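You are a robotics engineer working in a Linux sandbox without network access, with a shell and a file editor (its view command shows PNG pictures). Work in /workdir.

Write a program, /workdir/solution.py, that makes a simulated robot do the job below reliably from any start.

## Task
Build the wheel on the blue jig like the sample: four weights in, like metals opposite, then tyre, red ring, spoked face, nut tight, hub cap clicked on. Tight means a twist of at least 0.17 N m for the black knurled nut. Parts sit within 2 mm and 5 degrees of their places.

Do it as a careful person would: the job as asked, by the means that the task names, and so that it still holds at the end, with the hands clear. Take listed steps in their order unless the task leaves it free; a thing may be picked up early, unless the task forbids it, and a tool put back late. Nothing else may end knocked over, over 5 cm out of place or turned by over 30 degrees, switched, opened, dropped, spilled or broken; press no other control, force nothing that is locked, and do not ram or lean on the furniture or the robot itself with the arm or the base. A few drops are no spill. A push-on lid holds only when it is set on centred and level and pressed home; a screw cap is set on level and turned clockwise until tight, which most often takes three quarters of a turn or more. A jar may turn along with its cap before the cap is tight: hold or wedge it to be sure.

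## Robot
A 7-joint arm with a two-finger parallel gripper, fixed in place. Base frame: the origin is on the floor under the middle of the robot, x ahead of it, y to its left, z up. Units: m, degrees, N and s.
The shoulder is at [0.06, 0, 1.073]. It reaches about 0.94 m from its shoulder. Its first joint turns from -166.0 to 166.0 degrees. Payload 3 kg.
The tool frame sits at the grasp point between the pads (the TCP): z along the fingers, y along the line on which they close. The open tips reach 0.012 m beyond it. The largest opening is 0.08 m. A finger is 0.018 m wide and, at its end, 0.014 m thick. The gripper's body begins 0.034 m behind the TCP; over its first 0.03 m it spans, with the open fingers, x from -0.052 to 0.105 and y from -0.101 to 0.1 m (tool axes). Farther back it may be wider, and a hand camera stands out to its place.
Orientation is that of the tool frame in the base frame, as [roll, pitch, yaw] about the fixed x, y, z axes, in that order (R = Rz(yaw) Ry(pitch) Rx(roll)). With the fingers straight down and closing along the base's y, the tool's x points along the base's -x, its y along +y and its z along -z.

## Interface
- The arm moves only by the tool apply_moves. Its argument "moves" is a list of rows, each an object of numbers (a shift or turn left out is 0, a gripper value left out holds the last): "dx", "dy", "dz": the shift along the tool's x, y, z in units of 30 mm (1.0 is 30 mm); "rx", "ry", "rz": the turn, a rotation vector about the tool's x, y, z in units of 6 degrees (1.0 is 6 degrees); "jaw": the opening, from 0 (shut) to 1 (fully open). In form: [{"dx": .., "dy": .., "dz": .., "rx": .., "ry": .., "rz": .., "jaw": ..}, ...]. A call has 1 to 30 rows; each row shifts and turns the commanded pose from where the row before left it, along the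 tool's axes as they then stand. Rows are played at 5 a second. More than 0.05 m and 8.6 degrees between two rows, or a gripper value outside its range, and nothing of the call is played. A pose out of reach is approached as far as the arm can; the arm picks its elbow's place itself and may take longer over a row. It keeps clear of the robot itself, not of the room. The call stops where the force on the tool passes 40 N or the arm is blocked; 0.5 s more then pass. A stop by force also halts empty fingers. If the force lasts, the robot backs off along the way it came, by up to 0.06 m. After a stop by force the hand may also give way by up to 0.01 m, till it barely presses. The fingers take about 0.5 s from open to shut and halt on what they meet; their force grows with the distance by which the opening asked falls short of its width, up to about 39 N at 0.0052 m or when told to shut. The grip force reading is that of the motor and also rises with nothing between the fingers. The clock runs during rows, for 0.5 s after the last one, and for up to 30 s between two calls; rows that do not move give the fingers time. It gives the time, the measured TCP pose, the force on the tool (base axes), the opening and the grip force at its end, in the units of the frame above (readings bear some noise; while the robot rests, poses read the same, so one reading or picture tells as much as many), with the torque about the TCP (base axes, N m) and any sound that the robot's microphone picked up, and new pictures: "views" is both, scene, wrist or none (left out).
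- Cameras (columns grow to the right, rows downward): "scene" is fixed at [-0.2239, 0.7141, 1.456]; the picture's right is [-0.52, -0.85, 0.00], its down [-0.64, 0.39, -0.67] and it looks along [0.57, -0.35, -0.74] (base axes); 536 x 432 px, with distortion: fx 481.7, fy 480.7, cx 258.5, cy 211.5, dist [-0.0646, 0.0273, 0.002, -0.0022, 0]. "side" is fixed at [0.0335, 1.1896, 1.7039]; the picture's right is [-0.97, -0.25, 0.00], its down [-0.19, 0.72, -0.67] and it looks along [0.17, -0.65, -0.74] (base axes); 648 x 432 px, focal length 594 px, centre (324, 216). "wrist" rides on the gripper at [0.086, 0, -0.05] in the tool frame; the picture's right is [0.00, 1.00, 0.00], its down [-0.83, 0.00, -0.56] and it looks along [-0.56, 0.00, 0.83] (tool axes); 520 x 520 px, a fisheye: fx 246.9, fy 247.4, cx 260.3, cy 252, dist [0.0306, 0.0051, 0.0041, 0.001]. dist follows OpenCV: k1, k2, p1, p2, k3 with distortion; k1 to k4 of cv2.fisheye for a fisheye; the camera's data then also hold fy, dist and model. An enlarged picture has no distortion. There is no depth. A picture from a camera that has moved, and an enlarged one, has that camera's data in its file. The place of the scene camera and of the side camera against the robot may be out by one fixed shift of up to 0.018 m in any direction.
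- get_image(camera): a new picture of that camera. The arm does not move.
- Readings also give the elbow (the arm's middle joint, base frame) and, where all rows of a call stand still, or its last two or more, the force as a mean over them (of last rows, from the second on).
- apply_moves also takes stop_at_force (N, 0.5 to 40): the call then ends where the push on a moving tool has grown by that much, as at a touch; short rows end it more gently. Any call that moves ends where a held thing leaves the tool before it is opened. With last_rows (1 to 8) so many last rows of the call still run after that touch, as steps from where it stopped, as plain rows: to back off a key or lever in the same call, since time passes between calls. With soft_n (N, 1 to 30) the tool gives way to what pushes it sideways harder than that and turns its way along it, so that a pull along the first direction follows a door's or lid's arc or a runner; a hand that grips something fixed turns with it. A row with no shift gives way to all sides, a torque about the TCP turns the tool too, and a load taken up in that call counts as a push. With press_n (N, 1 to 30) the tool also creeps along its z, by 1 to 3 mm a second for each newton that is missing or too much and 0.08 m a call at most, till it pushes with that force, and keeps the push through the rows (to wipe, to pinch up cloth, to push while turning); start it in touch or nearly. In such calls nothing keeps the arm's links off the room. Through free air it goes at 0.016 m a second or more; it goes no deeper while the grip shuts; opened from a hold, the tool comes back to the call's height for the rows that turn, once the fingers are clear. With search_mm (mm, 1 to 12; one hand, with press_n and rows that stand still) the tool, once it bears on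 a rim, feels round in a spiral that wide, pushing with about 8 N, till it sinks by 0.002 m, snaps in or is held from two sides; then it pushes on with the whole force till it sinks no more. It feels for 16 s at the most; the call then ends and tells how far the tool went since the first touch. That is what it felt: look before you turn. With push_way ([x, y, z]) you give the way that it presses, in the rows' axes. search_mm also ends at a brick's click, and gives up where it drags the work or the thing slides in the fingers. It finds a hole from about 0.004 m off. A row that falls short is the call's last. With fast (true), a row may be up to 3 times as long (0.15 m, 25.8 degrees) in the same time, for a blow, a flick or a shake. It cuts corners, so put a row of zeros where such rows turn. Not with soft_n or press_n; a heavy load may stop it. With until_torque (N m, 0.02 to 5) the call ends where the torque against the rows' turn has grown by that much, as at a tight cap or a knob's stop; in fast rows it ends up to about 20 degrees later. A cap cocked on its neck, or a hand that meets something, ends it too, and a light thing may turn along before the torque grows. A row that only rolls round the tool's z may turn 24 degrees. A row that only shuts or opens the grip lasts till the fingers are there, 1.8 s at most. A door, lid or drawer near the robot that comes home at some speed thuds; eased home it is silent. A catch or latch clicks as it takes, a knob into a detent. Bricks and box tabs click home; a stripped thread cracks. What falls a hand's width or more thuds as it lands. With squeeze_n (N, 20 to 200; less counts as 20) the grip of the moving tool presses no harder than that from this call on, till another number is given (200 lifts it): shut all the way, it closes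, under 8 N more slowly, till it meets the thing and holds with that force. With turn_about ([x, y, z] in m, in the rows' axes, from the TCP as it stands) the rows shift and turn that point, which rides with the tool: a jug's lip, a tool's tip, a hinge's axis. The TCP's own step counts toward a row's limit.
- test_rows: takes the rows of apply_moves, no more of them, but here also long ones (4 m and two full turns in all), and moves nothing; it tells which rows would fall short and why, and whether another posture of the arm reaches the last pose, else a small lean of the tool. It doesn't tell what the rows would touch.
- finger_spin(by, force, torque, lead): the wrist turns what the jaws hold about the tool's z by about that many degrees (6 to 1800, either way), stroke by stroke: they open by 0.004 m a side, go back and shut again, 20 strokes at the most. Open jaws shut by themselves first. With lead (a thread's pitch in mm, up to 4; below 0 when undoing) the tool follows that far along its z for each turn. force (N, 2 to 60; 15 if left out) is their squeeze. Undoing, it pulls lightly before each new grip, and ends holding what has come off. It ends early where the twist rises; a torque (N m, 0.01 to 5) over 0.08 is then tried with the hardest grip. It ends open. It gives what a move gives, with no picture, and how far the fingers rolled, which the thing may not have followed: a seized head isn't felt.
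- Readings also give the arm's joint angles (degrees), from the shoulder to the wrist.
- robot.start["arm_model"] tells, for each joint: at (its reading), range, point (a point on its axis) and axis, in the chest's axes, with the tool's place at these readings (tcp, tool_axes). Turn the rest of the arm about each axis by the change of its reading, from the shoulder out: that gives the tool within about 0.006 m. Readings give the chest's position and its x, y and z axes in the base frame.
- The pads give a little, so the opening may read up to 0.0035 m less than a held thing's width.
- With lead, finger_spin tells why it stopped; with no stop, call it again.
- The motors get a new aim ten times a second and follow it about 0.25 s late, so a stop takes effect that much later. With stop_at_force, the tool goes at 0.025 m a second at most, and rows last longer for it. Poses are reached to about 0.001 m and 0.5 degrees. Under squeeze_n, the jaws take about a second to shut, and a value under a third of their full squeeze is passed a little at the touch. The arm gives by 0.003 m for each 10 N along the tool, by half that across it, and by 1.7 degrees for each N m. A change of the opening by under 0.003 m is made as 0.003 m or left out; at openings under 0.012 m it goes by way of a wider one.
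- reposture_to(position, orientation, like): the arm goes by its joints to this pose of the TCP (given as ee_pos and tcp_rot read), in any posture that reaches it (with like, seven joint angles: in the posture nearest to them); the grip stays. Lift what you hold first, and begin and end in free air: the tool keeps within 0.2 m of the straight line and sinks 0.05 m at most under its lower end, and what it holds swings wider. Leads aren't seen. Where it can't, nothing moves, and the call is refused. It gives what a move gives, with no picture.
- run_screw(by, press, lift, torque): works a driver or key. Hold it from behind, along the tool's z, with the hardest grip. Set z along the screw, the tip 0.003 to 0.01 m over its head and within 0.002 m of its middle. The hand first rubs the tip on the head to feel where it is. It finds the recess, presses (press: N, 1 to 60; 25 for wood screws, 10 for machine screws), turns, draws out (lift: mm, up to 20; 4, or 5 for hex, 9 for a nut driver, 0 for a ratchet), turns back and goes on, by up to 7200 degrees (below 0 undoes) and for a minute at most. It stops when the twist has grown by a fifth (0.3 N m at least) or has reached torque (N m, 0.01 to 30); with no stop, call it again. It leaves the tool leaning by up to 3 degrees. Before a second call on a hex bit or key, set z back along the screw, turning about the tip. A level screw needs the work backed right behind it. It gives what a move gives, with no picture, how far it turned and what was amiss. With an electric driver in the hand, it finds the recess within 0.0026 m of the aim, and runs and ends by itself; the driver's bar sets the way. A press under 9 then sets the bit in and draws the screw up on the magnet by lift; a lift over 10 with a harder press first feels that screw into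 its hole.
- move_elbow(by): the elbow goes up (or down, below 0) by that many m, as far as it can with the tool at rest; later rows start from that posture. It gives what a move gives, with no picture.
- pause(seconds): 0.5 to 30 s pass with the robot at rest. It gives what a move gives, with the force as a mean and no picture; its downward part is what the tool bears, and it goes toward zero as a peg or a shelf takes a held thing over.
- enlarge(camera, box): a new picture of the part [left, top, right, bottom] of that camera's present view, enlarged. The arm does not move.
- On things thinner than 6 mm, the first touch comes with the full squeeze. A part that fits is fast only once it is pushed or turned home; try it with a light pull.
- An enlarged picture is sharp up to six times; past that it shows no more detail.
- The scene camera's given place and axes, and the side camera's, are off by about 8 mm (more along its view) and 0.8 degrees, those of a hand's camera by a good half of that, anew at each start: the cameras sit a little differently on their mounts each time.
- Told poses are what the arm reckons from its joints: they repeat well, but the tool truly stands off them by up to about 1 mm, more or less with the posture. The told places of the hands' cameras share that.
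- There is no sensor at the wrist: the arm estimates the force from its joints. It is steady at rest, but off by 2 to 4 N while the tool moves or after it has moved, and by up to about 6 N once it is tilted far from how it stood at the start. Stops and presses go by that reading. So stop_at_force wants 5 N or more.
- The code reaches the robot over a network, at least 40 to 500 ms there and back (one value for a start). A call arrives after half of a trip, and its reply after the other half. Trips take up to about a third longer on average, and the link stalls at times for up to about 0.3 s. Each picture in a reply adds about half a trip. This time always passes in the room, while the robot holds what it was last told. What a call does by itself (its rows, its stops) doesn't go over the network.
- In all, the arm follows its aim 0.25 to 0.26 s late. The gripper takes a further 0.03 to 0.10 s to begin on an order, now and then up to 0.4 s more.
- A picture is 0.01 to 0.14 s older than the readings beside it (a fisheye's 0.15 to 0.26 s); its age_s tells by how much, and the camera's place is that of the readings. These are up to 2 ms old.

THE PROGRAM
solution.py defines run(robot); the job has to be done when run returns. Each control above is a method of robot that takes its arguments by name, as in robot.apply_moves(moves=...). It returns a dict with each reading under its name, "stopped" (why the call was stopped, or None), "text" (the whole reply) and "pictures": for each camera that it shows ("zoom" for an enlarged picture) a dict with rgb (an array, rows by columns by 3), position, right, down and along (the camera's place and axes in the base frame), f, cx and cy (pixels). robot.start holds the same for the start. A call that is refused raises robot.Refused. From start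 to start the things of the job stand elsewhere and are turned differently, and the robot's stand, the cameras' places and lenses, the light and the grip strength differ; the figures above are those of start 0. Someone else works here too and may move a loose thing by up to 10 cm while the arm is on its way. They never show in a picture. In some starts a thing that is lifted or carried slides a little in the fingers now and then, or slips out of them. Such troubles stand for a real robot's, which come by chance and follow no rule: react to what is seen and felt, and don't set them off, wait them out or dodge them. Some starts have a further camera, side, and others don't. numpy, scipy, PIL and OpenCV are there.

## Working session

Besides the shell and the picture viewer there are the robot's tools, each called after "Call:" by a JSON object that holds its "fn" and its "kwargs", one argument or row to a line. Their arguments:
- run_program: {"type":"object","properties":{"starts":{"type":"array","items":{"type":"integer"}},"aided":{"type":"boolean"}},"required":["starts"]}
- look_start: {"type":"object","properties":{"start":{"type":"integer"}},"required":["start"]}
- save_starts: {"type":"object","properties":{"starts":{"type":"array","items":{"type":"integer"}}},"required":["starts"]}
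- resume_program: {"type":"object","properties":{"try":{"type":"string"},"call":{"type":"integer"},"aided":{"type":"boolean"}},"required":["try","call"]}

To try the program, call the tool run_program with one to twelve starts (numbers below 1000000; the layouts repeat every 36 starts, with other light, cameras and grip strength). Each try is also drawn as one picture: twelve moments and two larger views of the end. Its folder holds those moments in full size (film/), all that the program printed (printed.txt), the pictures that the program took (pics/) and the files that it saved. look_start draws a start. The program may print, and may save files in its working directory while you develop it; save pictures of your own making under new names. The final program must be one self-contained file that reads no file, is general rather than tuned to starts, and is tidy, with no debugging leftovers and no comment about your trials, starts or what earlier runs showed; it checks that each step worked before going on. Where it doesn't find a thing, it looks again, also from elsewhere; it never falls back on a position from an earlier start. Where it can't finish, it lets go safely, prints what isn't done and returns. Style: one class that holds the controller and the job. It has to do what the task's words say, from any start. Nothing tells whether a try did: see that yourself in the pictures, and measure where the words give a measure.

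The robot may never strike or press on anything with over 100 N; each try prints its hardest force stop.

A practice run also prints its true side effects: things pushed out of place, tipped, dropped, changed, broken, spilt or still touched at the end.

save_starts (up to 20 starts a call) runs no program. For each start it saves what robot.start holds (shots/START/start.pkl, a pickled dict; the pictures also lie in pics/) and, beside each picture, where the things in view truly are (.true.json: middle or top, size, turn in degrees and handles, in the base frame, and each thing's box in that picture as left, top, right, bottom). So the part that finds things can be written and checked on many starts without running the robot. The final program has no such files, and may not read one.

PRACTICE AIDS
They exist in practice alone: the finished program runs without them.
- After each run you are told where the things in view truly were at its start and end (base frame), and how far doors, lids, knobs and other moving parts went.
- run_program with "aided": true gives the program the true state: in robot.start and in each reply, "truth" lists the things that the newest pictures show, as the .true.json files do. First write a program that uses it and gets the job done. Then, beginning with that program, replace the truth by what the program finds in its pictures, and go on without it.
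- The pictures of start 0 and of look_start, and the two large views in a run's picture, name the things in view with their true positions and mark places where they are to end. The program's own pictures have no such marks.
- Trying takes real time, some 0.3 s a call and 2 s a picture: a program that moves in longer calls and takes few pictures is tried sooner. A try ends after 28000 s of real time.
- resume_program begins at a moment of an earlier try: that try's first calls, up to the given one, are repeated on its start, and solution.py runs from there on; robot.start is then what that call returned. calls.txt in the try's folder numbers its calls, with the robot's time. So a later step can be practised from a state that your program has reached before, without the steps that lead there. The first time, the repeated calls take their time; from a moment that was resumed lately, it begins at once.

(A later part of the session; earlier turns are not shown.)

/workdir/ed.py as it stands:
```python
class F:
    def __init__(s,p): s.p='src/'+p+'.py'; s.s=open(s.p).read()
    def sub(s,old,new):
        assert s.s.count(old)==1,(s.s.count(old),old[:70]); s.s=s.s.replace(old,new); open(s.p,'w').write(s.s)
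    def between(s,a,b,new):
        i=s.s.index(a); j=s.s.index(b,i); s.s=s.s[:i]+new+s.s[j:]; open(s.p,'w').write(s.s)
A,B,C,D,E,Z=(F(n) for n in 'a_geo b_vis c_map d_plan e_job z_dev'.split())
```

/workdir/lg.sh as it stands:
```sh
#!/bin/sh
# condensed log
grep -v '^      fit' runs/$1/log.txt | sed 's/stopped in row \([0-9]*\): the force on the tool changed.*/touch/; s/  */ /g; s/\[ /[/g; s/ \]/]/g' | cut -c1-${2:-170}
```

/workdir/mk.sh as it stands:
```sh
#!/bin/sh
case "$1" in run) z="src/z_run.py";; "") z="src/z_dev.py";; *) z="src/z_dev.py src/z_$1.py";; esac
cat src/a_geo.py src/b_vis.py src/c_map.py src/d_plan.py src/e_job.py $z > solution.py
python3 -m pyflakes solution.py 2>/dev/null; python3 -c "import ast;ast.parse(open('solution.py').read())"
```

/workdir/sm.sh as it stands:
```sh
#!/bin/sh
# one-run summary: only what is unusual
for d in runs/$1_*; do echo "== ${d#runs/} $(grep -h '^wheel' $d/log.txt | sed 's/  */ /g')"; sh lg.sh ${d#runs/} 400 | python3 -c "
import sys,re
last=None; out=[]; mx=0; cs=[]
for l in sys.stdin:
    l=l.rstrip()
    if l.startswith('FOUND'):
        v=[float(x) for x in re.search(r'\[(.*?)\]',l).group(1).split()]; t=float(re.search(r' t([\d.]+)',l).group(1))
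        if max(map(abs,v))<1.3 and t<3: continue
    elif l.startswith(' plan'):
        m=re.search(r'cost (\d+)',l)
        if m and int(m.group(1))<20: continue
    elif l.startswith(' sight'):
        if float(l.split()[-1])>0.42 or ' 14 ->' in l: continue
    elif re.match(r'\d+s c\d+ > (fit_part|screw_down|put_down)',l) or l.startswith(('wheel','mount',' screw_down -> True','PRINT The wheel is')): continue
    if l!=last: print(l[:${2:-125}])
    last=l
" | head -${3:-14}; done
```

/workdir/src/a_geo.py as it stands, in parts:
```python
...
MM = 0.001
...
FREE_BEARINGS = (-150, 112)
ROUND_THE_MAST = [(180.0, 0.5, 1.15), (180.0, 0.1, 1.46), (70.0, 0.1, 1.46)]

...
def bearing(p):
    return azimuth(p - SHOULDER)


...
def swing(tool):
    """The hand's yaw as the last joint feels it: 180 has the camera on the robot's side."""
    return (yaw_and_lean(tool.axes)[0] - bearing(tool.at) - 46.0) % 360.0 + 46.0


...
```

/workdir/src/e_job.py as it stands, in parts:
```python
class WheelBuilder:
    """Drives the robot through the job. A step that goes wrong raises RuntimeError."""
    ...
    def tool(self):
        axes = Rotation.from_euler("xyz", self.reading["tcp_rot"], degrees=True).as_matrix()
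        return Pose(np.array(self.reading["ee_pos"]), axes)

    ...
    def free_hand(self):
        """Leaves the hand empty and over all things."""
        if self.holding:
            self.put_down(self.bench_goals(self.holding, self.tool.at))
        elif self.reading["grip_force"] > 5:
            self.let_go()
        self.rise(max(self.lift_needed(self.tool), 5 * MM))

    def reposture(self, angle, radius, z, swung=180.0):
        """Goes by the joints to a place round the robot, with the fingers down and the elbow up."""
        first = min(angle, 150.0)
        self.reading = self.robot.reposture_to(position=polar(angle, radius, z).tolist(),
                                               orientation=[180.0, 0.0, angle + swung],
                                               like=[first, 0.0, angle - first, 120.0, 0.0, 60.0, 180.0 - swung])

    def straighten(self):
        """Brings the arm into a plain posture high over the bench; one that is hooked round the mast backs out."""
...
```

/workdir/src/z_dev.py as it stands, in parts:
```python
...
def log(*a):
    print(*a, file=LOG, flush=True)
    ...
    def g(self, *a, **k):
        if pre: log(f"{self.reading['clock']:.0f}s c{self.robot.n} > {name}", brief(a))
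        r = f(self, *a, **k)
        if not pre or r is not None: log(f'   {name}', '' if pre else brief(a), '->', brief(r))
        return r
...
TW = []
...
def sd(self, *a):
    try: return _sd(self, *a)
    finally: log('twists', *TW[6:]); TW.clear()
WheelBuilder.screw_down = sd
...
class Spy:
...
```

Call:
{"fn": "run_program", "kwargs": {
  "starts": [143,155,1075,130,1085,156,157,158],
  "aided": true
}}

```text
start 143: the program ran to its end; ended at 570 s after 304 calls; force stops 0; side effects: none; picture: runs/052_start143/film.png
truly, at the start (base frame, m): brass wheel weight middle [0.604, 0.37, 0.763], turned -11.0 degrees; brass wheel weight middle [0.576, 0.274, 0.763], turned -47.0 degrees; steel wheel weight middle [0.62, 0.249, 0.763], turned 116.0 degrees; steel wheel weight middle [0.516, 0.317, 0.763], turned 82.0 degrees; knobbly crawler tyre middle [0.57, 0.164, 0.768], turned -32.0 degrees; red bead ring middle [0.4, 0.307, 0.754], turned 86.0 degrees; spoked wheel face middle [0.507, 0.41, 0.754], turned -134.0 degrees; black knurled nut middle [0.612, 0.079, 0.757], turned 67.0 degrees; yellow hub cap middle [0.505, 0.232, 0.755], turned 32.0 degrees; brake knob middle [0.383, 0.7, 0.909], turned to -0.0 degrees (shut -120.0, open 120.0); steering rate knob middle [0.378, 0.721, 0.919], turned to -0.0 degrees (shut -120.0, open 120.0); throttle rate knob middle [0.397, 0.726, 0.919], turned to -0.0 degrees (shut -120.0, open 120.0); steering trim knob middle [0.373, 0.744, 0.929], turned to -0.0 degrees (shut -120.0, open 120.0); throttle trim knob middle [0.391, 0.748, 0.929], turned to -0.0 degrees (shut -120.0, open 120.0); fresh cell middle [0.56, 0.501, 0.759], turned -45.0 degrees; fresh cell middle [0.573, 0.488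, 0.759], turned -45.0 degrees
truly, at the end (base frame, m): brass wheel weight middle [0.707, 0.17, 0.794], turned -24.0 degrees; brass wheel weight middle [0.729, 0.147, 0.794], turned -60.0 degrees; steel wheel weight middle [0.729, 0.17, 0.794], turned 13.0 degrees; steel wheel weight middle [0.707, 0.147, 0.794], turned -30.0 degrees; knobbly crawler tyre middle [0.718, 0.159, 0.794], turned -18.0 degrees; red bead ring middle [0.718, 0.159, 0.812], turned 94.0 degrees; spoked wheel face middle [0.718, 0.16, 0.816], turned -108.0 degrees; black knurled nut middle [0.718, 0.159, 0.827], turned 56.0 degrees; yellow hub cap middle [0.718, 0.159, 0.836], turned 21.0 degrees; grey rim barrel middle [0.718, 0.159, 0.799], turned -45.0 degrees; wooden weight block middle [0.647, 0.284, 0.756], turned -45.0 degrees; sample sign middle [0.803, 0.011, 0.763], turned -45.0 degrees; finished sample wheel middle [0.87, 0.078, 0.788], turned -45.0 degrees; steel parts dish middle [0.753, 0.357, 0.771], turned -45.0 degrees; parts scale tare button middle [0.947, 0.162, 0.769], slid to -0.0 (shut 0.0, open 0.002); parts scale middle [0.969, 0.262, 0.759], turned -45.0 degrees
truly, parts that move: brake knob turns from -120 (shut) to 120 (open) degrees: -0 at the start, -0 to -0 on the way, -0 at the end; steering rate knob turns from -120 (shut) to 120 (open) degrees: -0 at the start, -0 to -0 on the way, -0 at the end; throttle rate knob turns from -120 (shut) to 120 (open) degrees: -0 at the start, -0 to -0 on the way, -0 at the end; steering trim knob turns from -120 (shut) to 120 (open) degrees: -0 at the start, -0 to -0 on the way, -0 at the end; throttle trim knob turns from -120 (shut) to 120 (open) degrees: -0 at the start, -0 to -0 on the way, -0 at the end; top amber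 parts case right latch turns from 0 (shut) to 90 (open) degrees: -0 at the start, -0 to -0 on the way, -0 at the end; middle amber parts case right latch turns from 0 (shut) to 90 (open) degrees: -0 at the start, -0 to -0 on the way, -0 at the end; parts scale tare button slides from 0 (shut) to 2 (open) mm: -0 at the start, -0 to -0 on the way, -0 at the end
The wheel is built.

start 155: the program ran to its end; ended at 53 s after 32 calls; force stops 0; side effects: none; picture: runs/052_start155/film.png
truly, at the start (base frame, m): brass wheel weight middle [0.101, 0.727, 0.763], turned -67.0 degrees; brass wheel weight middle [0.217, 0.572, 0.763], turned 22.0 degrees; steel wheel weight middle [0.229, 0.71, 0.763], turned -7.0 degrees; steel wheel weight middle [0.283, 0.707, 0.763], turned -133.0 degrees; knobbly crawler tyre middle [0.295, 0.618, 0.768], turned 4.0 degrees; red bead ring middle [0.152, 0.556, 0.754], turned -27.0 degrees; spoked wheel face middle [0.18, 0.681, 0.754], turned 1.0 degrees; black knurled nut middle [0.091, 0.647, 0.757], turned 152.0 degrees; yellow hub cap middle [0.543, 0.632, 0.755], turned 54.0 degrees
truly, at the end (base frame, m): brass wheel weight middle [0.101, 0.727, 0.763], turned -67.0 degrees; brass wheel weight middle [0.217, 0.572, 0.763], turned 22.0 degrees; steel wheel weight middle [0.229, 0.71, 0.763], turned -7.0 degrees; steel wheel weight middle [0.283, 0.707, 0.763], turned -133.0 degrees; knobbly crawler tyre middle [0.295, 0.618, 0.768], turned 4.0 degrees; red bead ring middle [0.152, 0.556, 0.754], turned -27.0 degrees; spoked wheel face middle [0.18, 0.681, 0.754], turned 1.0 degrees; black knurled nut middle [0.091, 0.647, 0.757], turned 152.0 degrees; yellow hub cap middle [0.543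, 0.632, 0.755], turned 54.0 degrees
truly, parts that move: brake knob turns from -120 (shut) to 120 (open) degrees: -0 at the start, -0 to -0 on the way, -0 at the end
Trying again: the arm didn't get where it was sent
Trying again: the arm didn't get where it was sent
Giving up: the arm didn't get where it was sent
Not done: brass weight, brass weight, steel weight, steel weight, tyre, red ring, spoked face, nut, hub cap

start 1075: the program ran to its end; ended at 537 s after 322 calls; force stops 0; side effects: none; picture: runs/052_start1075/film.png
truly, at the start (base frame, m): brass wheel weight middle [0.077, 0.701, 0.763], turned 14.0 degrees; brass wheel weight middle [0.26, 0.581, 0.763], turned 165.0 degrees; steel wheel weight middle [0.204, 0.651, 0.763], turned -7.0 degrees; steel wheel weight middle [0.168, 0.671, 0.763], turned -42.0 degrees; knobbly crawler tyre middle [0.282, 0.663, 0.768], turned -8.0 degrees; red bead ring middle [0.067, 0.643, 0.754], turned 91.0 degrees; spoked wheel face middle [0.137, 0.76, 0.754], turned -11.0 degrees; black knurled nut middle [0.396, 0.805, 0.757], turned 133.0 degrees; yellow hub cap middle [0.307, 0.561, 0.755], turned -118.0 degrees
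truly, at the end (base frame, m): brass wheel weight middle [0.379, 0.72, 0.794], turned -15.0 degrees; brass wheel weight middle [0.411, 0.72, 0.794], turned 154.0 degrees; steel wheel weight middle [0.395, 0.736, 0.794], turned 58.0 degrees; steel wheel weight middle [0.395, 0.704, 0.794], turned -154.0 degrees; knobbly crawler tyre middle [0.395, 0.72, 0.794], turned -15.0 degrees; red bead ring middle [0.395, 0.72, 0.812], turned 68.0 degrees; spoked wheel face middle [0.395, 0.72, 0.816], turned -70.0 degrees; black knurled nut middle [0.395, 0.72, 0.827], turned 172.0 degrees; yellow hub cap middle [0.395, 0.72, 0.836], turned -133.0 degrees; grey rim barrel middle [0.395, 0.72, 0.799], turned 0.0 degrees; wooden weight block middle [0.257, 0.758, 0.756], turned 0.0 degrees; sample sign middle [0.56, 0.675, 0.763], turned 0.0 degrees; finished sample wheel middle [0.56, 0.77, 0.788], turned 0.0 degrees; steel parts dish middle [0.28, 0.885, 0.771], turned 0.0 degrees; parts scale tare button middle [0.555, 0.884, 0.769], slid to -0.0 (shut 0.0, open 0.002); parts scale middle [0.5, 0.97, 0.759], turned 0.0 degrees
truly, parts that move: brake knob turns from -120 (shut) to 120 (open) degrees: -0 at the start, -0 to -0 on the way, -0 at the end; throttle rate knob turns from -120 (shut) to 120 (open) degrees: -0 at the start, -0 to -0 on the way, -0 at the end; steering rate knob turns from -120 (shut) to 120 (open) degrees: -0 at the start, -0 to -0 on the way, -0 at the end; parts scale tare button slides from 0 (shut) to 2 (open) mm: -0 at the start, -0 to -0 on the way, -0 at the end; card flap turns from -15 (shut) to 120 (open) degrees: -0 at the start, -0 to -0 on the way, -0 at the end
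Trying again: the tyre doesn't sit in its place
The wheel is built.

start 130: the program ran to its end; ended at 56 s after 32 calls; force stops 0; side effects: none; picture: runs/052_start130/film.png
truly, at the start (base frame, m): brass wheel weight middle [0.225, 0.712, 0.763], turned 81.0 degrees; brass wheel weight middle [0.138, 0.668, 0.763], turned -169.0 degrees; steel wheel weight middle [0.15, 0.59, 0.763], turned 118.0 degrees; steel wheel weight middle [0.078, 0.629, 0.763], turned 110.0 degrees; knobbly crawler tyre middle [0.243, 0.6, 0.768], turned 11.0 degrees; red bead ring middle [0.098, 0.744, 0.754], turned 112.0 degrees; spoked wheel face middle [0.008, 0.695, 0.754], turned -94.0 degrees; black knurled nut middle [0.453, 0.584, 0.757], turned 42.0 degrees; yellow hub cap middle [0.375, 0.595, 0.755], turned 13.0 degrees
truly, at the end (base frame, m): brass wheel weight middle [0.225, 0.712, 0.763], turned 81.0 degrees; brass wheel weight middle [0.138, 0.668, 0.763], turned -169.0 degrees; steel wheel weight middle [0.15, 0.59, 0.763], turned 118.0 degrees; steel wheel weight middle [0.078, 0.629, 0.763], turned 110.0 degrees; knobbly crawler tyre middle [0.243, 0.6, 0.768], turned 11.0 degrees; red bead ring middle [0.098, 0.744, 0.754], turned 112.0 degrees; spoked wheel face middle [0.008, 0.695, 0.754], turned -94.0 degrees; black knurled nut middle [0.453, 0.584, 0.757], turned 42.0 degrees; yellow hub cap middle [0.375, 0.595, 0.755], turned 13.0 degrees
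Trying again: the arm didn't get where it was sent
Trying again: the arm didn't get where it was sent
Giving up: the arm didn't get where it was sent
Not done: brass weight, brass weight, steel weight, steel weight, tyre, red ring, spoked face, nut, hub cap

start 1085: the program ran to its end; ended at 644 s after 420 calls; force stops 0; side effects: none; picture: runs/052_start1085/film.png
truly, at the start (base frame, m): brass wheel weight middle [0.133, 0.659, 0.763], turned -107.0 degrees; brass wheel weight middle [0.147, 0.6, 0.763], turned 162.0 degrees; steel wheel weight middle [0.305, 0.602, 0.763], turned -27.0 degrees; steel wheel weight middle [0.206, 0.605, 0.763], turned 177.0 degrees; knobbly crawler tyre middle [0.26, 0.688, 0.768], turned -3.0 degrees; red bead ring middle [0.039, 0.628, 0.754], turned -93.0 degrees; spoked wheel face middle [0.129, 0.713, 0.754], turned -179.0 degrees; black knurled nut middle [0.147, 0.784, 0.757], turned -44.0 degrees; yellow hub cap middle [0.44, 0.686, 0.755], turned 101.0 degrees; grey rim barrel middle [0.395, 0.77, 0.799], turned 0.0 degrees
truly, at the end (base frame, m): brass wheel weight middle [0.379, 0.771, 0.794], turned -115.0 degrees; brass wheel weight middle [0.411, 0.77, 0.794], turned 177.0 degrees; steel wheel weight middle [0.395, 0.786, 0.794], turned 47.0 degrees; steel wheel weight middle [0.394, 0.754, 0.794], turned -122.0 degrees; knobbly crawler tyre middle [0.395, 0.77, 0.794], turned -12.0 degrees; red bead ring middle [0.394, 0.77, 0.812], turned -91.0 degrees; spoked wheel face middle [0.394, 0.77, 0.816], turned -168.0 degrees; black knurled nut middle [0.395, 0.77, 0.827], turned -98.0 degrees; yellow hub cap middle [0.395, 0.77, 0.836], turned 65.0 degrees; grey rim barrel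 middle [0.395, 0.77, 0.799], turned -2.0 degrees; wooden weight block middle [0.257, 0.808, 0.756], turned 0.0 degrees; sample sign middle [0.56, 0.725, 0.763], turned 0.0 degrees; finished sample wheel middle [0.56, 0.82, 0.788], turned 0.0 degrees; steel parts dish middle [0.28, 0.935, 0.771], turned 0.0 degrees; parts scale tare button middle [0.555, 0.934, 0.769], slid to -0.0 (shut 0.0, open 0.002); parts scale middle [0.5, 1.02, 0.759], turned 0.0 degrees
truly, parts that move: brake knob turns from -120 (shut) to 120 (open) degrees: -0 at the start, -0 to -0 on the way, -0 at the end; steering trim knob turns from -120 (shut) to 120 (open) degrees: -0 at the start, -0 to -0 on the way, -0 at the end; steering rate knob turns from -120 (shut) to 120 (open) degrees: -0 at the start, -0 to -0 on the way, -0 at the end; throttle rate knob turns from -120 (shut) to 120 (open) degrees: -0 at the start, -0 to -0 on the way, -0 at the end; throttle trim knob turns from -120 (shut) to 120 (open) degrees: -0 at the start, -0 to -0 on the way, -0 at the end; parts scale tare button slides from 0 (shut) to 2 (open) mm: -0 at the start, -0 to -0 on the way, -0 at the end
The wheel is built.

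start 156: the program ran to its end; ended at 455 s after 301 calls; force stops 0; side effects: none; picture: runs/052_start156/film.png
truly, at the start (base frame, m): brass wheel weight middle [0.262, 0.41, 0.763], turned 54.0 degrees; brass wheel weight middle [0.135, 0.408, 0.763], turned -114.0 degrees; steel wheel weight middle [0.274, 0.608, 0.767], turned 0.0 degrees; steel wheel weight middle [0.208, 0.639, 0.763], turned -12.0 degrees; knobbly crawler tyre middle [0.285, 0.509, 0.768], turned 16.0 degrees; red bead ring middle [0.12, 0.599, 0.754], turned -59.0 degrees; spoked wheel face middle [0.068, 0.468, 0.754], turned 18.0 degrees; black knurled nut middle [0.492, 0.465, 0.757], turned -114.0 degrees; yellow hub cap middle [0.483, 0.595, 0.755], turned 5.0 degrees; wooden weight block middle [0.257, 0.608, 0.756], turned 0.0 degrees; fresh cell middle [0.098, 0.7, 0.759], turned 0.0 degrees; fresh cell middle [0.079, 0.7, 0.759], turned 0.0 degrees; fresh cell middle [0.06, 0.7, 0.759], turned 0.0 degrees; grey rim barrel middle [0.395, 0.57, 0.799], turned 0.0 degrees; cell tray middle [0.07, 0.7, 0.759], turned 0.0 degrees; fresh cell middle [0.041, 0.7, 0.759], turned 0.0 degrees
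truly, at the end (base frame, m): brass wheel weight middle [0.411, 0.57, 0.794], turned 51.0 degrees; brass wheel weight middle [0.38, 0.57, 0.794], turned -131.0 degrees; steel wheel weight middle [0.395, 0.586, 0.794], turned -134.0 degrees; steel wheel weight middle [0.395, 0.554, 0.794], turned 164.0 degrees; knobbly crawler tyre middle [0.396, 0.57, 0.794], turned 12.0 degrees; red bead ring middle [0.396, 0.57, 0.812], turned -105.0 degrees; spoked wheel face middle [0.395, 0.57, 0.816], turned -16.0 degrees; black knurled nut middle [0.395, 0.57, 0.827], turned -162.0 degrees; yellow hub cap middle [0.395, 0.57, 0.836], turned 132.0 degrees; grey rim barrel middle [0.395, 0.57, 0.799], turned 0.0 degrees; wooden weight block middle [0.257, 0.608, 0.756], turned 0.0 degrees; sample sign middle [0.56, 0.525, 0.763], turned 0.0 degrees; finished sample wheel middle [0.56, 0.62, 0.788], turned 0.0 degrees; steel parts dish middle [0.28, 0.735, 0.771], turned 0.0 degrees; parts scale tare button middle [0.555, 0.734, 0.769], slid to -0.0 (shut 0.0, open 0.002); parts scale middle [0.5, 0.82, 0.759], turned 0.0 degrees
truly, parts that move: top amber parts case right latch turns from 0 (shut) to 90 (open) degrees: -0 at the start, -0 to -0 on the way, -0 at the end; middle amber parts case right latch turns from 0 (shut) to 90 (open) degrees: -0 at the start, -0 to -0 on the way, -0 at the end; parts scale tare button slides from 0 (shut) to 2 (open) mm: -0 at the start, -0 to -0 on the way, -0 at the end
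The wheel is built.

start 157: the program ran to its end; ended at 468 s after 314 calls; force stops 0; side effects: none; picture: runs/052_start157/film.png
truly, at the start (base frame, m): brass wheel weight middle [0.107, 0.749, 0.763], turned 153.0 degrees; brass wheel weight middle [0.015, 0.625, 0.763], turned 6.0 degrees; steel wheel weight middle [0.056, 0.649, 0.763], turned 100.0 degrees; steel wheel weight middle [-0.004, 0.662, 0.763], turned -63.0 degrees; knobbly crawler tyre middle [0.163, 0.626, 0.768], turned 59.0 degrees; red bead ring middle [0.03, 0.789, 0.754], turned 179.0 degrees; spoked wheel face middle [0.149, 0.785, 0.754], turned -40.0 degrees; black knurled nut middle [0.106, 0.543, 0.757], turned -135.0 degrees; yellow hub cap middle [0.396, 0.563, 0.755], turned -32.0 degrees
truly, at the end (base frame, m): brass wheel weight middle [0.305, 0.573, 0.794], turned 82.0 degrees; brass wheel weight middle [0.282, 0.595, 0.794], turned -77.0 degrees; steel wheel weight middle [0.304, 0.595, 0.794], turned 115.0 degrees; steel wheel weight middle [0.282, 0.573, 0.794], turned -60.0 degrees; knobbly crawler tyre middle [0.293, 0.584, 0.794], turned 48.0 degrees; red bead ring middle [0.292, 0.584, 0.812], turned 156.0 degrees; spoked wheel face middle [0.293, 0.584, 0.816], turned -110.0 degrees; black knurled nut middle [0.293, 0.584, 0.827], turned 160.0 degrees; yellow hub cap middle [0.293, 0.584, 0.836], turned -14.0 degrees; grey rim barrel middle [0.293, 0.584, 0.799], turned -45.0 degrees; sample sign middle [0.378, 0.435, 0.763], turned -45.0 degrees; finished sample wheel middle [0.445, 0.502, 0.788], turned -45.0 degrees; wooden weight block middle [0.223, 0.709, 0.756], turned -45.0 degrees; parts scale tare button middle [0.523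, 0.586, 0.769], slid to -0.0 (shut 0.0, open 0.002); steel parts dish middle [0.329, 0.781, 0.771], turned -45.0 degrees; parts scale middle [0.544, 0.686, 0.759], turned -45.0 degrees
truly, parts that move: parts scale tare button slides from 0 (shut) to 2 (open) mm: -0 at the start, -0 to -0 on the way, -0 at the end; bath start key slides from 0 (shut) to 2 (open) mm: -0 at the start, -0 to -0 on the way, -0 at the end; bath timer dial turns from -60 (shut) to 60 (open) degrees: -0 at the start, -0 to -0 on the way, -0 at the end
Trying again: the hand met something beside the spoked face
The wheel is built.

start 158: the program ran to its end; ended at 529 s after 345 calls; force stops 0; side effects: none; picture: runs/052_start158/film.png
truly, at the start (base frame, m): brass wheel weight middle [0.171, 0.74, 0.763], turned 86.0 degrees; brass wheel weight middle [0.241, 0.749, 0.763], turned 42.0 degrees; steel wheel weight middle [0.404, 0.56, 0.763], turned 63.0 degrees; steel wheel weight middle [0.36, 0.56, 0.763], turned 119.0 degrees; knobbly crawler tyre middle [0.367, 0.635, 0.768], turned 0.0 degrees; red bead ring middle [0.257, 0.632, 0.754], turned -13.0 degrees; spoked wheel face middle [0.155, 0.656, 0.754], turned 102.0 degrees; black knurled nut middle [0.204, 0.59, 0.757], turned -142.0 degrees; yellow hub cap middle [0.35, 0.712, 0.755], turned -58.0 degrees
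truly, at the end (base frame, m): brass wheel weight middle [0.479, 0.72, 0.794], turned 78.0 degrees; brass wheel weight middle [0.511, 0.719, 0.794], turned 35.0 degrees; steel wheel weight middle [0.495, 0.736, 0.794], turned -25.0 degrees; steel wheel weight middle [0.495, 0.703, 0.794], turned 80.0 degrees; knobbly crawler tyre middle [0.495, 0.72, 0.794], turned -12.0 degrees; red bead ring middle [0.495, 0.719, 0.812], turned 15.0 degrees; spoked wheel face middle [0.494, 0.719, 0.816], turned 116.0 degrees; black knurled nut middle [0.495, 0.72, 0.827], turned 156.0 degrees; yellow hub cap middle [0.495, 0.72, 0.836], turned -31.0 degrees; grey rim barrel middle [0.495, 0.72, 0.799], turned 0.0 degrees; wooden weight block middle [0.357, 0.758, 0.756], turned 0.0 degrees; sample sign middle [0.66, 0.675, 0.763], turned 0.0 degrees; finished sample wheel middle [0.66, 0.77, 0.788], turned 0.0 degrees; steel parts dish middle [0.38, 0.885, 0.771], turned 0.0 degrees; parts scale tare button middle [0.655, 0.884, 0.769], slid to -0.0 (shut 0.0, open 0.002); parts scale middle [0.6, 0.97, 0.759], turned 0.0 degrees
truly, parts that move: brake knob turns from -120 (shut) to 120 (open) degrees: -0 at the start, -0 to -0 on the way, -0 at the end; throttle rate knob turns from -120 (shut) to 120 (open) degrees: -0 at the start, -0 to -0 on the way, -0 at the end; steering rate knob turns from -120 (shut) to 120 (open) degrees: -0 at the start, -0 to -0 on the way, -0 at the end; parts scale tare button slides from 0 (shut) to 2 (open) mm: -0 at the start, -0 to -0 on the way, -0 at the end
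The wheel is built.
```

```bash
cd /workdir; grep -H '^twists\|^stroke' runs/052*/log.txt | cut -c6-; sh sm.sh 052 150 10
```

```text
052_start1075/log.txt:stroke 36 lean 0 swings 375 95
052_start1075/log.txt:twists -11| -14| 10| 21| 4 -3 23 16 18| 0
052_start1085/log.txt:stroke 15 lean -24 swings 237 125
052_start1085/log.txt:twists -2| -5| 5| 15| -17| 19| 8| 2| -13| -6| 6| 20| 5| 13| 29 0 -3 2 -9| -5 15 15 -9 16| 1 -34 27 15 21| 0 5 10 -5 14| -3 15 15 8 5| 6 20 2 5 13| 6 9 14 4 21| 11 -6 -13 23 20| 14 9 7 23 18| 1
052_start143/log.txt:stroke 36 lean 0 swings 370 90
052_start143/log.txt:twists 4| 8| 0| 15| 15 19 16 23 19| -4
052_start156/log.txt:stroke 36 lean 0 swings 372 92
052_start156/log.txt:twists -2| 2| 2| 13| 7 23 38 19 9| 1
052_start157/log.txt:stroke 36 lean 0 swings 372 92
052_start157/log.txt:twists -10| -6| 4| 25| 29 5 8 24 27| 3
052_start158/log.txt:stroke 15 lean -24 swings 237 125
052_start158/log.txt:twists -2| -12| 1| -8| 0| 1| 0| -10| -19| 3| 6| 8| 3| 12| 7 1 12 -1 19| 33 28 13 16 10| 0
== 052_start1075 wheel [395. 718.9 765.9] 0.793 0
 plan nut -> cost 30 w 24 held 2.9 lean -30>-30 roll 0 sw 160>265 tilt 0>0
 plan nut -> None
128s c76 > move_away nut
 plan nut -> cost 30 w 24 held 2.9 lean -30>-30 roll 0 sw 160>279 tilt 0>0
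 c84 {} at [-19.9 733.1 770.1] F [2.7, 0.0, 1.4] T [0.03, 0.21, -0.18] w 0.0238 23.0 touch
 move_away -> True
 GRIP moved True [0.7 -0.1 -1.8] 1.8 f50
 GRIP moved True [-1.2 0.2 0.7] 3.1 f53
 is_in True [-0. 2.1 0.6] 3.3
FOUND tyre [0. -0.4 2.6] t4.5 f65 TRUE [0.1 1.2 31.1] t5 err [-0.7 -0.3 -0.6]
== 052_start1085 wheel [394.6 769.3 765.8] 0.839 0
stroke 15 lean -24 swings 237 125
twists -2| -5| 5| 15| -17| 19| 8| 2| -13| -6| 6| 20| 5| 13| 29 0 -3 2 -9| -5 15 15 -9 16| 1 -34 27 15 21| 0 5 10 -5 14| -3 15 15 8 5| 6 20 2 5 13| 6 9
 c412 {'stop_at_force': 25} at [394.5 769.2 848.2] F [-1.3, -5.1, 15.4] T [0.01, 0.0, 0.14] w 0.0187 24.9 ['heard: snap'] snap
== 052_start130 
PRINT Trying again: the arm didn't get where it was sent
PRINT Giving up: the arm didn't get where it was sent
PRINT Not done: brass weight, brass weight, steel weight, steel weight, tyre, red ring, spoked face, nut, hub cap
== 052_start143 wheel [719.7 158.7 766.2] 0.679 -46
 c150 {} at [703.9 144. 823.7] F [-0.1, 0.7, 1.5] T [-0.22, -0.05, 0.07] w 0.0106 40.6 touch
 is_in False [-0.2 -1.5 7.2] 1.7
 c152 {'press_n': 8} at [702.8 143.6 810.1] F [-1.3, 0.0, -1.2] T [-0.2, -0.17, 0.13] w 0.0106 39.9 stopped in row 10: it sank and bears again, or is 
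 GRIP moved True [-0.5 0.7 0.6] 3.0 f53
 is_in True [-0.3 -2.1 -5.8] 3.4
 GRIP moved True [2.9 0.7 0.4] 0.7 f59
 is_in True [0.6 -0.2 1.6] 0.1
 GRIP moved True [0.7 0.8 0.] 3.9 f84
stroke 36 lean 0 swings 370 90
twists 4| 8| 0| 15| 15 19 16 23 19| -4
== 052_start155 
PRINT Trying again: the arm didn't get where it was sent
PRINT Giving up: the arm didn't get where it was sent
PRINT Not done: brass weight, brass weight, steel weight, steel weight, tyre, red ring, spoked face, nut, hub cap
== 052_start156 wheel [394.7 570. 766.1] 0.661 0
 GRIP moved True [3.2 -0.5 0.1] 0.4 f54
 c188 {} at [393.7 569.9 825.1] F [0.4, 0.1, 0.8] T [0.02, -0.02, -0.02] w 0.0564 30.3 touch
stroke 36 lean 0 swings 372 92
twists -2| 2| 2| 13| 7 23 38 19 9| 1
 c293 {'stop_at_force': 25} at [395.5 570.8 848.5] F [-0.1, -1.5, 2.7] T [0.03, 0.18, 0.06] w 0.0183 29.5 touch
== 052_start157 wheel [293.6 584.7 766. ] 0.63 -45
 GRIP moved True [1.9 0.5 -0.9] 0.3 f54
 c199 {} at [148.6 785.6 775.1] F [0.0, -0.6, 0.7] T [-0.01, -0.06, 0.26] w 0.0592 0.7 touch
 c200 {'stop_at_force': 10} at [149.5 786.5 775.4] F [0.7, -1.2, -0.3] T [0.07, 0.02, 0.24] w 0.0592 0.1 touch
PRINT Trying again: the hand met something beside the spoked face
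274s c203 > search
FOUND face [-144.4 202.2 -61.4] t0.0 f71 TRUE [-144.3 200.5 -11.7] t0 err [-0.1 1.7 0.5]
stroke 36 lean 0 swings 372 92
twists -10| -6| 4| 25| 29 5 8 24 27| 3
 c304 {} at [294. 584.6 850.1] F [1.4, -2.3, -1.4] T [0.07, 0.14, 0.31] w 0.0189 28.2 touch
 c306 {'stop_at_force': 25} at [294.1 584.4 846.9] F [1.1, 0.0, 1.4] T [-0.16, 0.02, 0.38] w 0.0189 28.4 touch
== 052_start158 wheel [494.8 720.1 765.8] 0.841 0
 is_in True [-0.1 -0.3 1.6] 6.3
 GRIP moved True [4. 0.7 0.3] 0.4 f55
 c230 {} at [494.5 718.9 844.4] F [1.9, 2.2, -3.4] T [0.06, 0.11, 0.13] w 0.0238 38.0 touch
stroke 15 lean -24 swings 237 125
twists -2| -12| 1| -8| 0| 1| 0| -10| -19| 3| 6| 8| 3| 12| 7 1 12 -1 19| 33 28 13 16 10| 0
 c337 {'stop_at_force': 25} at [495.3 719.9 848.1] F [0.6, -2.6, 14.4] T [-0.24, 0.07, 0.18] w 0.0184 37.8 ['heard: snap'] snap
```

```bash
cd /workdir && cat runs/052_start155/calls.txt | head -40; cat runs/052_start155/log.txt | cut -c1-250
```

```text
1 0.8 s apply_moves
2 1.6 s apply_moves
3 5.2 s reposture_to
4 6.2 s reposture_to
5 12.9 s apply_moves
6 13.8 s apply_moves
7 14.6 s apply_moves
8 20.3 s reposture_to
9 21.4 s reposture_to
10 28.0 s apply_moves
11 28.9 s apply_moves
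12 29.7 s apply_moves
13 35.4 s reposture_to
14 36.4 s reposture_to
15 43.2 s apply_moves
16 44.1 s apply_moves
17 45.0 s apply_moves
18 50.6 s reposture_to
19 51.7 s reposture_to
20 52.9 s apply_moves
PRINT Trying again: the arm didn't get where it was sent
PRINT Trying again: the arm didn't get where it was sent
PRINT Giving up: the arm didn't get where it was sent
PRINT Not done: brass weight, brass weight, steel weight, steel weight, tyre, red ring, spoked face, nut, hub cap
mount [0. 0. 0. 0. 0. 0.] wheel None cpu 0.956827512
```

```bash
cd /workdir && python3 - <<'EOF'
from ed import *
A.sub('''[(180.0, 0.5, 1.15), (180.0, 0.1, 1.46), (70.0, 0.1, 1.46)]''','''[(180.0, 0.5, 1.15), (180.0, 0.2, 1.42), (180.0, 0.12, 1.46), (70.0, 0.12, 1.46)]''')
EOF
cat > src/z_pole.py <<'EOF'

_rp = WheelBuilder.reposture
def rp(self, *p):
    try:
        _rp(self, *p); log('OK ', p, self.reading['joint angles'], self.reading['stopped'])
    except self.robot.Refused as e:
        log('REF', p, str(e)[:200]); raise
WheelBuilder.reposture = rp
def run(robot):
    b = WheelBuilder(Spy(robot)); CUR.append(b)
    log(bearing(b.tool.at), b.reading['joint angles'], b.reading['elbow'])
    b.free_hand(); b.straighten()
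    for _ in range(2):
        for p in ROUND_THE_MAST[::-1]: 
            with suppress(robot.Refused): b.reposture(*p)
        b.straighten()
EOF
sh mk.sh pole
```

```text
(no output)
```

Call:
{"fn": "run_program", "kwargs": {
  "starts": [155,130],
  "aided": true
}}

```text
start 155: the program ran to its end; ended at 57 s after 30 calls; force stops 0; side effects: none; picture: runs/053_start155/film.png
truly, at the start (base frame, m): brass wheel weight middle [0.101, 0.727, 0.763], turned -67.0 degrees; brass wheel weight middle [0.217, 0.572, 0.763], turned 22.0 degrees; steel wheel weight middle [0.229, 0.71, 0.763], turned -7.0 degrees; steel wheel weight middle [0.283, 0.707, 0.763], turned -133.0 degrees; knobbly crawler tyre middle [0.295, 0.618, 0.768], turned 4.0 degrees; red bead ring middle [0.152, 0.556, 0.754], turned -27.0 degrees; spoked wheel face middle [0.18, 0.681, 0.754], turned 1.0 degrees; black knurled nut middle [0.091, 0.647, 0.757], turned 152.0 degrees; yellow hub cap middle [0.543, 0.632, 0.755], turned 54.0 degrees
truly, at the end (base frame, m): brass wheel weight middle [0.101, 0.727, 0.763], turned -67.0 degrees; brass wheel weight middle [0.217, 0.572, 0.763], turned 22.0 degrees; steel wheel weight middle [0.229, 0.71, 0.763], turned -7.0 degrees; steel wheel weight middle [0.283, 0.707, 0.763], turned -133.0 degrees; knobbly crawler tyre middle [0.295, 0.618, 0.768], turned 4.0 degrees; red bead ring middle [0.152, 0.556, 0.754], turned -27.0 degrees; spoked wheel face middle [0.18, 0.681, 0.754], turned 1.0 degrees; black knurled nut middle [0.091, 0.647, 0.757], turned 152.0 degrees; yellow hub cap middle [0.543, 0.632, 0.755], turned 54.0 degrees; grey rim barrel middle [0.395, 0.72, 0.799], turned 0.0 degrees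; wooden weight block middle [0.257, 0.758, 0.756], turned 0.0 degrees

start 130: the program ran to its end; ended at 58 s after 30 calls; force stops 0; side effects: none; picture: runs/053_start130/film.png
truly, at the start (base frame, m): brass wheel weight middle [0.225, 0.712, 0.763], turned 81.0 degrees; brass wheel weight middle [0.138, 0.668, 0.763], turned -169.0 degrees; steel wheel weight middle [0.15, 0.59, 0.763], turned 118.0 degrees; steel wheel weight middle [0.078, 0.629, 0.763], turned 110.0 degrees; knobbly crawler tyre middle [0.243, 0.6, 0.768], turned 11.0 degrees; red bead ring middle [0.098, 0.744, 0.754], turned 112.0 degrees; spoked wheel face middle [0.008, 0.695, 0.754], turned -94.0 degrees; black knurled nut middle [0.453, 0.584, 0.757], turned 42.0 degrees; yellow hub cap middle [0.375, 0.595, 0.755], turned 13.0 degrees
truly, at the end (base frame, m): brass wheel weight middle [0.225, 0.712, 0.763], turned 81.0 degrees; brass wheel weight middle [0.138, 0.668, 0.763], turned -169.0 degrees; steel wheel weight middle [0.15, 0.59, 0.763], turned 118.0 degrees; steel wheel weight middle [0.078, 0.629, 0.763], turned 110.0 degrees; knobbly crawler tyre middle [0.243, 0.6, 0.768], turned 11.0 degrees; red bead ring middle [0.098, 0.744, 0.754], turned 112.0 degrees; spoked wheel face middle [0.008, 0.695, 0.754], turned -94.0 degrees; black knurled nut middle [0.453, 0.584, 0.757], turned 42.0 degrees; yellow hub cap middle [0.375, 0.595, 0.755], turned 13.0 degrees; grey rim barrel middle [0.395, 0.72, 0.799], turned 0.0 degrees; wooden weight block middle [0.257, 0.758, 0.756], turned 0.0 degrees
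```

```bash
cd /workdir && cat runs/053_start155/log.txt runs/053_start130/log.txt | cut -c1-160
```

```text
117.30590358646732 [53.9, -43.7, 53.8, 138.4, 35.3, 74.3, 87.8] [-0.1009, -0.1089, 1.335]
REF (70.0, 0.52, 1.05, 300.0) it found no way there; nothing moved
OK  (180.0, 0.5, 1.15) [144.4, -13.2, 32.7, 119.1, 7.3, 71.9, -5.9] None
OK  (180.0, 0.2, 1.42) [144.0, -48.7, 11.7, 103.1, 10.6, 124.2, -21.9] None
OK  (180.0, 0.12, 1.46) [132.3, -52.3, 8.5, 94.6, 9.9, 136.9, -35.2] None
OK  (70.0, 0.12, 1.46) [67.7, -49.4, 0.4, 95.4, 0.4, 134.2, -1.6] None
OK  (70.0, 0.52, 1.05, 300.0) [68.1, -3.5, 1.9, 126.0, 0.1, 57.3, -120.3] None
OK  (70.0, 0.12, 1.46) [67.8, -49.6, 0.3, 95.6, 0.7, 134.0, -1.5] None
OK  (180.0, 0.12, 1.46) [132.6, -52.1, 8.6, 94.4, 9.7, 137.1, -35.0] None
OK  (180.0, 0.2, 1.42) [145.0, -48.2, 11.6, 102.9, 10.2, 124.3, -21.4] None
OK  (180.0, 0.5, 1.15) [144.9, -12.8, 32.2, 118.8, 7.1, 72.5, -5.9] None
REF (70.0, 0.52, 1.05, 300.0) it found no way there; nothing moved
OK  (180.0, 0.5, 1.15) [141.9, -13.3, 34.9, 118.9, 8.0, 72.5, -6.5] None
OK  (180.0, 0.2, 1.42) [141.7, -49.0, 12.3, 103.0, 11.4, 124.6, -23.6] None
OK  (180.0, 0.12, 1.46) [132.6, -52.2, 8.3, 94.5, 10.1, 136.9, -34.8] None
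OK  (70.0, 0.12, 1.46) [67.9, -49.4, 0.4, 95.4, 0.4, 134.1, -1.4] None
OK  (70.0, 0.52, 1.05, 300.0) [68.7, -3.4, 1.3, 125.8, 0.3, 57.8, -120.5] None
OK  (70.0, 0.12, 1.46) [67.6, -49.7, 0.6, 95.6, 0.3, 133.8, -1.8] None
OK  (180.0, 0.12, 1.46) [132.6, -52.2, 8.5, 94.5, 9.8, 137.0, -34.8] None
OK  (180.0, 0.2, 1.42) [144.9, -48.3, 11.5, 103.0, 10.4, 124.3, -21.5] None
OK  (180.0, 0.5, 1.15) [144.4, -12.9, 32.7, 118.8, 7.1, 72.5, -5.9] None
REF (70.0, 0.52, 1.05, 300.0) it found no way there; nothing moved
OK  (180.0, 0.5, 1.15) [144.4, -13.0, 32.7, 118.9, 7.2, 72.3, -5.9] None
OK  (180.0, 0.2, 1.42) [141.6, -48.8, 12.3, 102.9, 11.3, 124.7, -23.6] None
OK  (180.0, 0.12, 1.46) [132.5, -52.2, 8.4, 94.5, 9.9, 137.0, -35.2] None
OK  (70.0, 0.12, 1.46) [67.9, -49.4, 0.3, 95.4, 0.5, 134.1, -1.5] None
OK  (70.0, 0.52, 1.05, 300.0) [69.6, -3.3, 0.4, 125.6, 0.1, 57.8, -119.9] None
122.95285962867555 [56.7, -39.4, 55.6, 132.7, 32.9, 75.0, 95.6] [-0.0871, -0.0998, 1.3468]
REF (70.0, 0.52, 1.05, 300.0) it found no way there; nothing moved
OK  (180.0, 0.5, 1.15) [144.3, -13.0, 32.9, 118.9, 7.1, 72.3, -5.5] None
OK  (180.0, 0.2, 1.42) [143.9, -48.8, 11.7, 103.3, 10.7, 124.1, -22.1] None
OK  (180.0, 0.12, 1.46) [132.4, -52.2, 8.4, 94.6, 10.0, 136.8, -35.1] None
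OK  (70.0, 0.12, 1.46) [67.8, -49.5, 0.3, 95.5, 0.5, 134.1, -1.4] None
OK  (70.0, 0.52, 1.05, 300.0) [69.3, -3.2, 0.7, 125.5, 0.1, 58.0, -120.0] None
OK  (70.0, 0.12, 1.46) [67.4, -49.6, 0.4, 95.4, 0.7, 134.1, -1.8] None
OK  (180.0, 0.12, 1.46) [132.4, -52.2, 8.7, 94.5, 9.6, 136.9, -35.3] None
OK  (180.0, 0.2, 1.42) [144.6, -48.2, 11.7, 102.8, 10.2, 124.6, -21.6] None
OK  (180.0, 0.5, 1.15) [144.0, -12.9, 33.0, 118.7, 7.4, 72.6, -5.8] None
REF (70.0, 0.52, 1.05, 300.0) it found no way there; nothing moved
OK  (180.0, 0.5, 1.15) [144.0, -13.1, 33.0, 118.8, 7.5, 72.5, -5.8] None
OK  (180.0, 0.2, 1.42) [141.5, -49.0, 12.3, 103.0, 11.4, 124.5, -23.9] None
OK  (180.0, 0.12, 1.46) [132.5, -52.5, 8.3, 94.8, 9.9, 136.8, -35.2] None
OK  (70.0, 0.12, 1.46) [67.6, -49.6, 0.5, 95.5, 0.4, 133.9, -1.6] None
OK  (70.0, 0.52, 1.05, 300.0) [69.3, -3.4, 0.7, 125.7, 0.0, 57.8, -119.8] None
OK  (70.0, 0.12, 1.46) [67.8, -49.6, 0.4, 95.6, 0.7, 134.0, -1.6] None
OK  (180.0, 0.12, 1.46) [132.4, -52.4, 8.5, 94.7, 9.7, 136.8, -35.4] None
OK  (180.0, 0.2, 1.42) [144.8, -48.4, 11.6, 103.0, 10.2, 124.4, -21.6] None
OK  (180.0, 0.5, 1.15) [144.5, -12.9, 32.7, 118.8, 7.0, 72.3, -5.4] None
REF (70.0, 0.52, 1.05, 300.0) it found no way there; nothing moved
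OK  (180.0, 0.5, 1.15) [141.3, -13.5, 35.5, 119.0, 8.1, 72.3, -6.3] None
OK  (180.0, 0.2, 1.42) [142.0, -48.9, 12.2, 103.0, 11.2, 124.5, -23.5] None
OK  (180.0, 0.12, 1.46) [132.6, -52.3, 8.4, 94.6, 10.0, 136.8, -34.9] None
OK  (70.0, 0.12, 1.46) [67.9, -49.5, 0.6, 95.5, 0.3, 134.1, -1.5] None
OK  (70.0, 0.52, 1.05, 300.0) [69.4, -3.3, 0.6, 125.7, 0.1, 57.6, -120.1] None
```

```bash
cd /workdir && cat > src/z_nut.py <<'EOF'

ANG = {}
def nut_angle(b):
    r = b.robot.get_image(camera='wrist'); g = {x['name'].split()[-1]: x for x in r['truth']}
    if 'nut' not in g or 'barrel' not in g: return None
    return g['barrel']['yaw'] - g['nut']['yaw'], (g['nut']['centre'][2] - g['barrel']['centre'][2]) / MM
_tw2 = WheelBuilder.twist
def tw2(self, poses, pace):
    if 'last' not in ANG:
        ANG['last'], z = nut_angle(self); ANG['sum'] = 0; ANG['fing'] = 0; ANG['sw'] = None; TW.append(f'z{z:.1f}')
    s0 = swing(self.tool); r = _tw2(self, poses, pace); ANG['fing'] += s0 - swing(self.tool); ANG['part'] = ANG.get('part', 0) + s0 - swing(self.tool)
    if len(poses) > 1 and (a := nut_angle(self)):
        d = (a[0] - ANG['last'] + 40) % 360 - 40; ANG['last'] = a[0]; ANG['sum'] += d
        TW.append(f"[{d:.0f}/{ANG['part']:.0f} S{ANG['sum']:.0f} z{a[1]:.1f}]"); ANG['part'] = 0
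    return r
WheelBuilder.twist = tw2
EOF
sed -i 's/\*TW\[6:\])/*TW)/' src/z_dev.py; sh mk.sh nut
```

```text
(no output)
```

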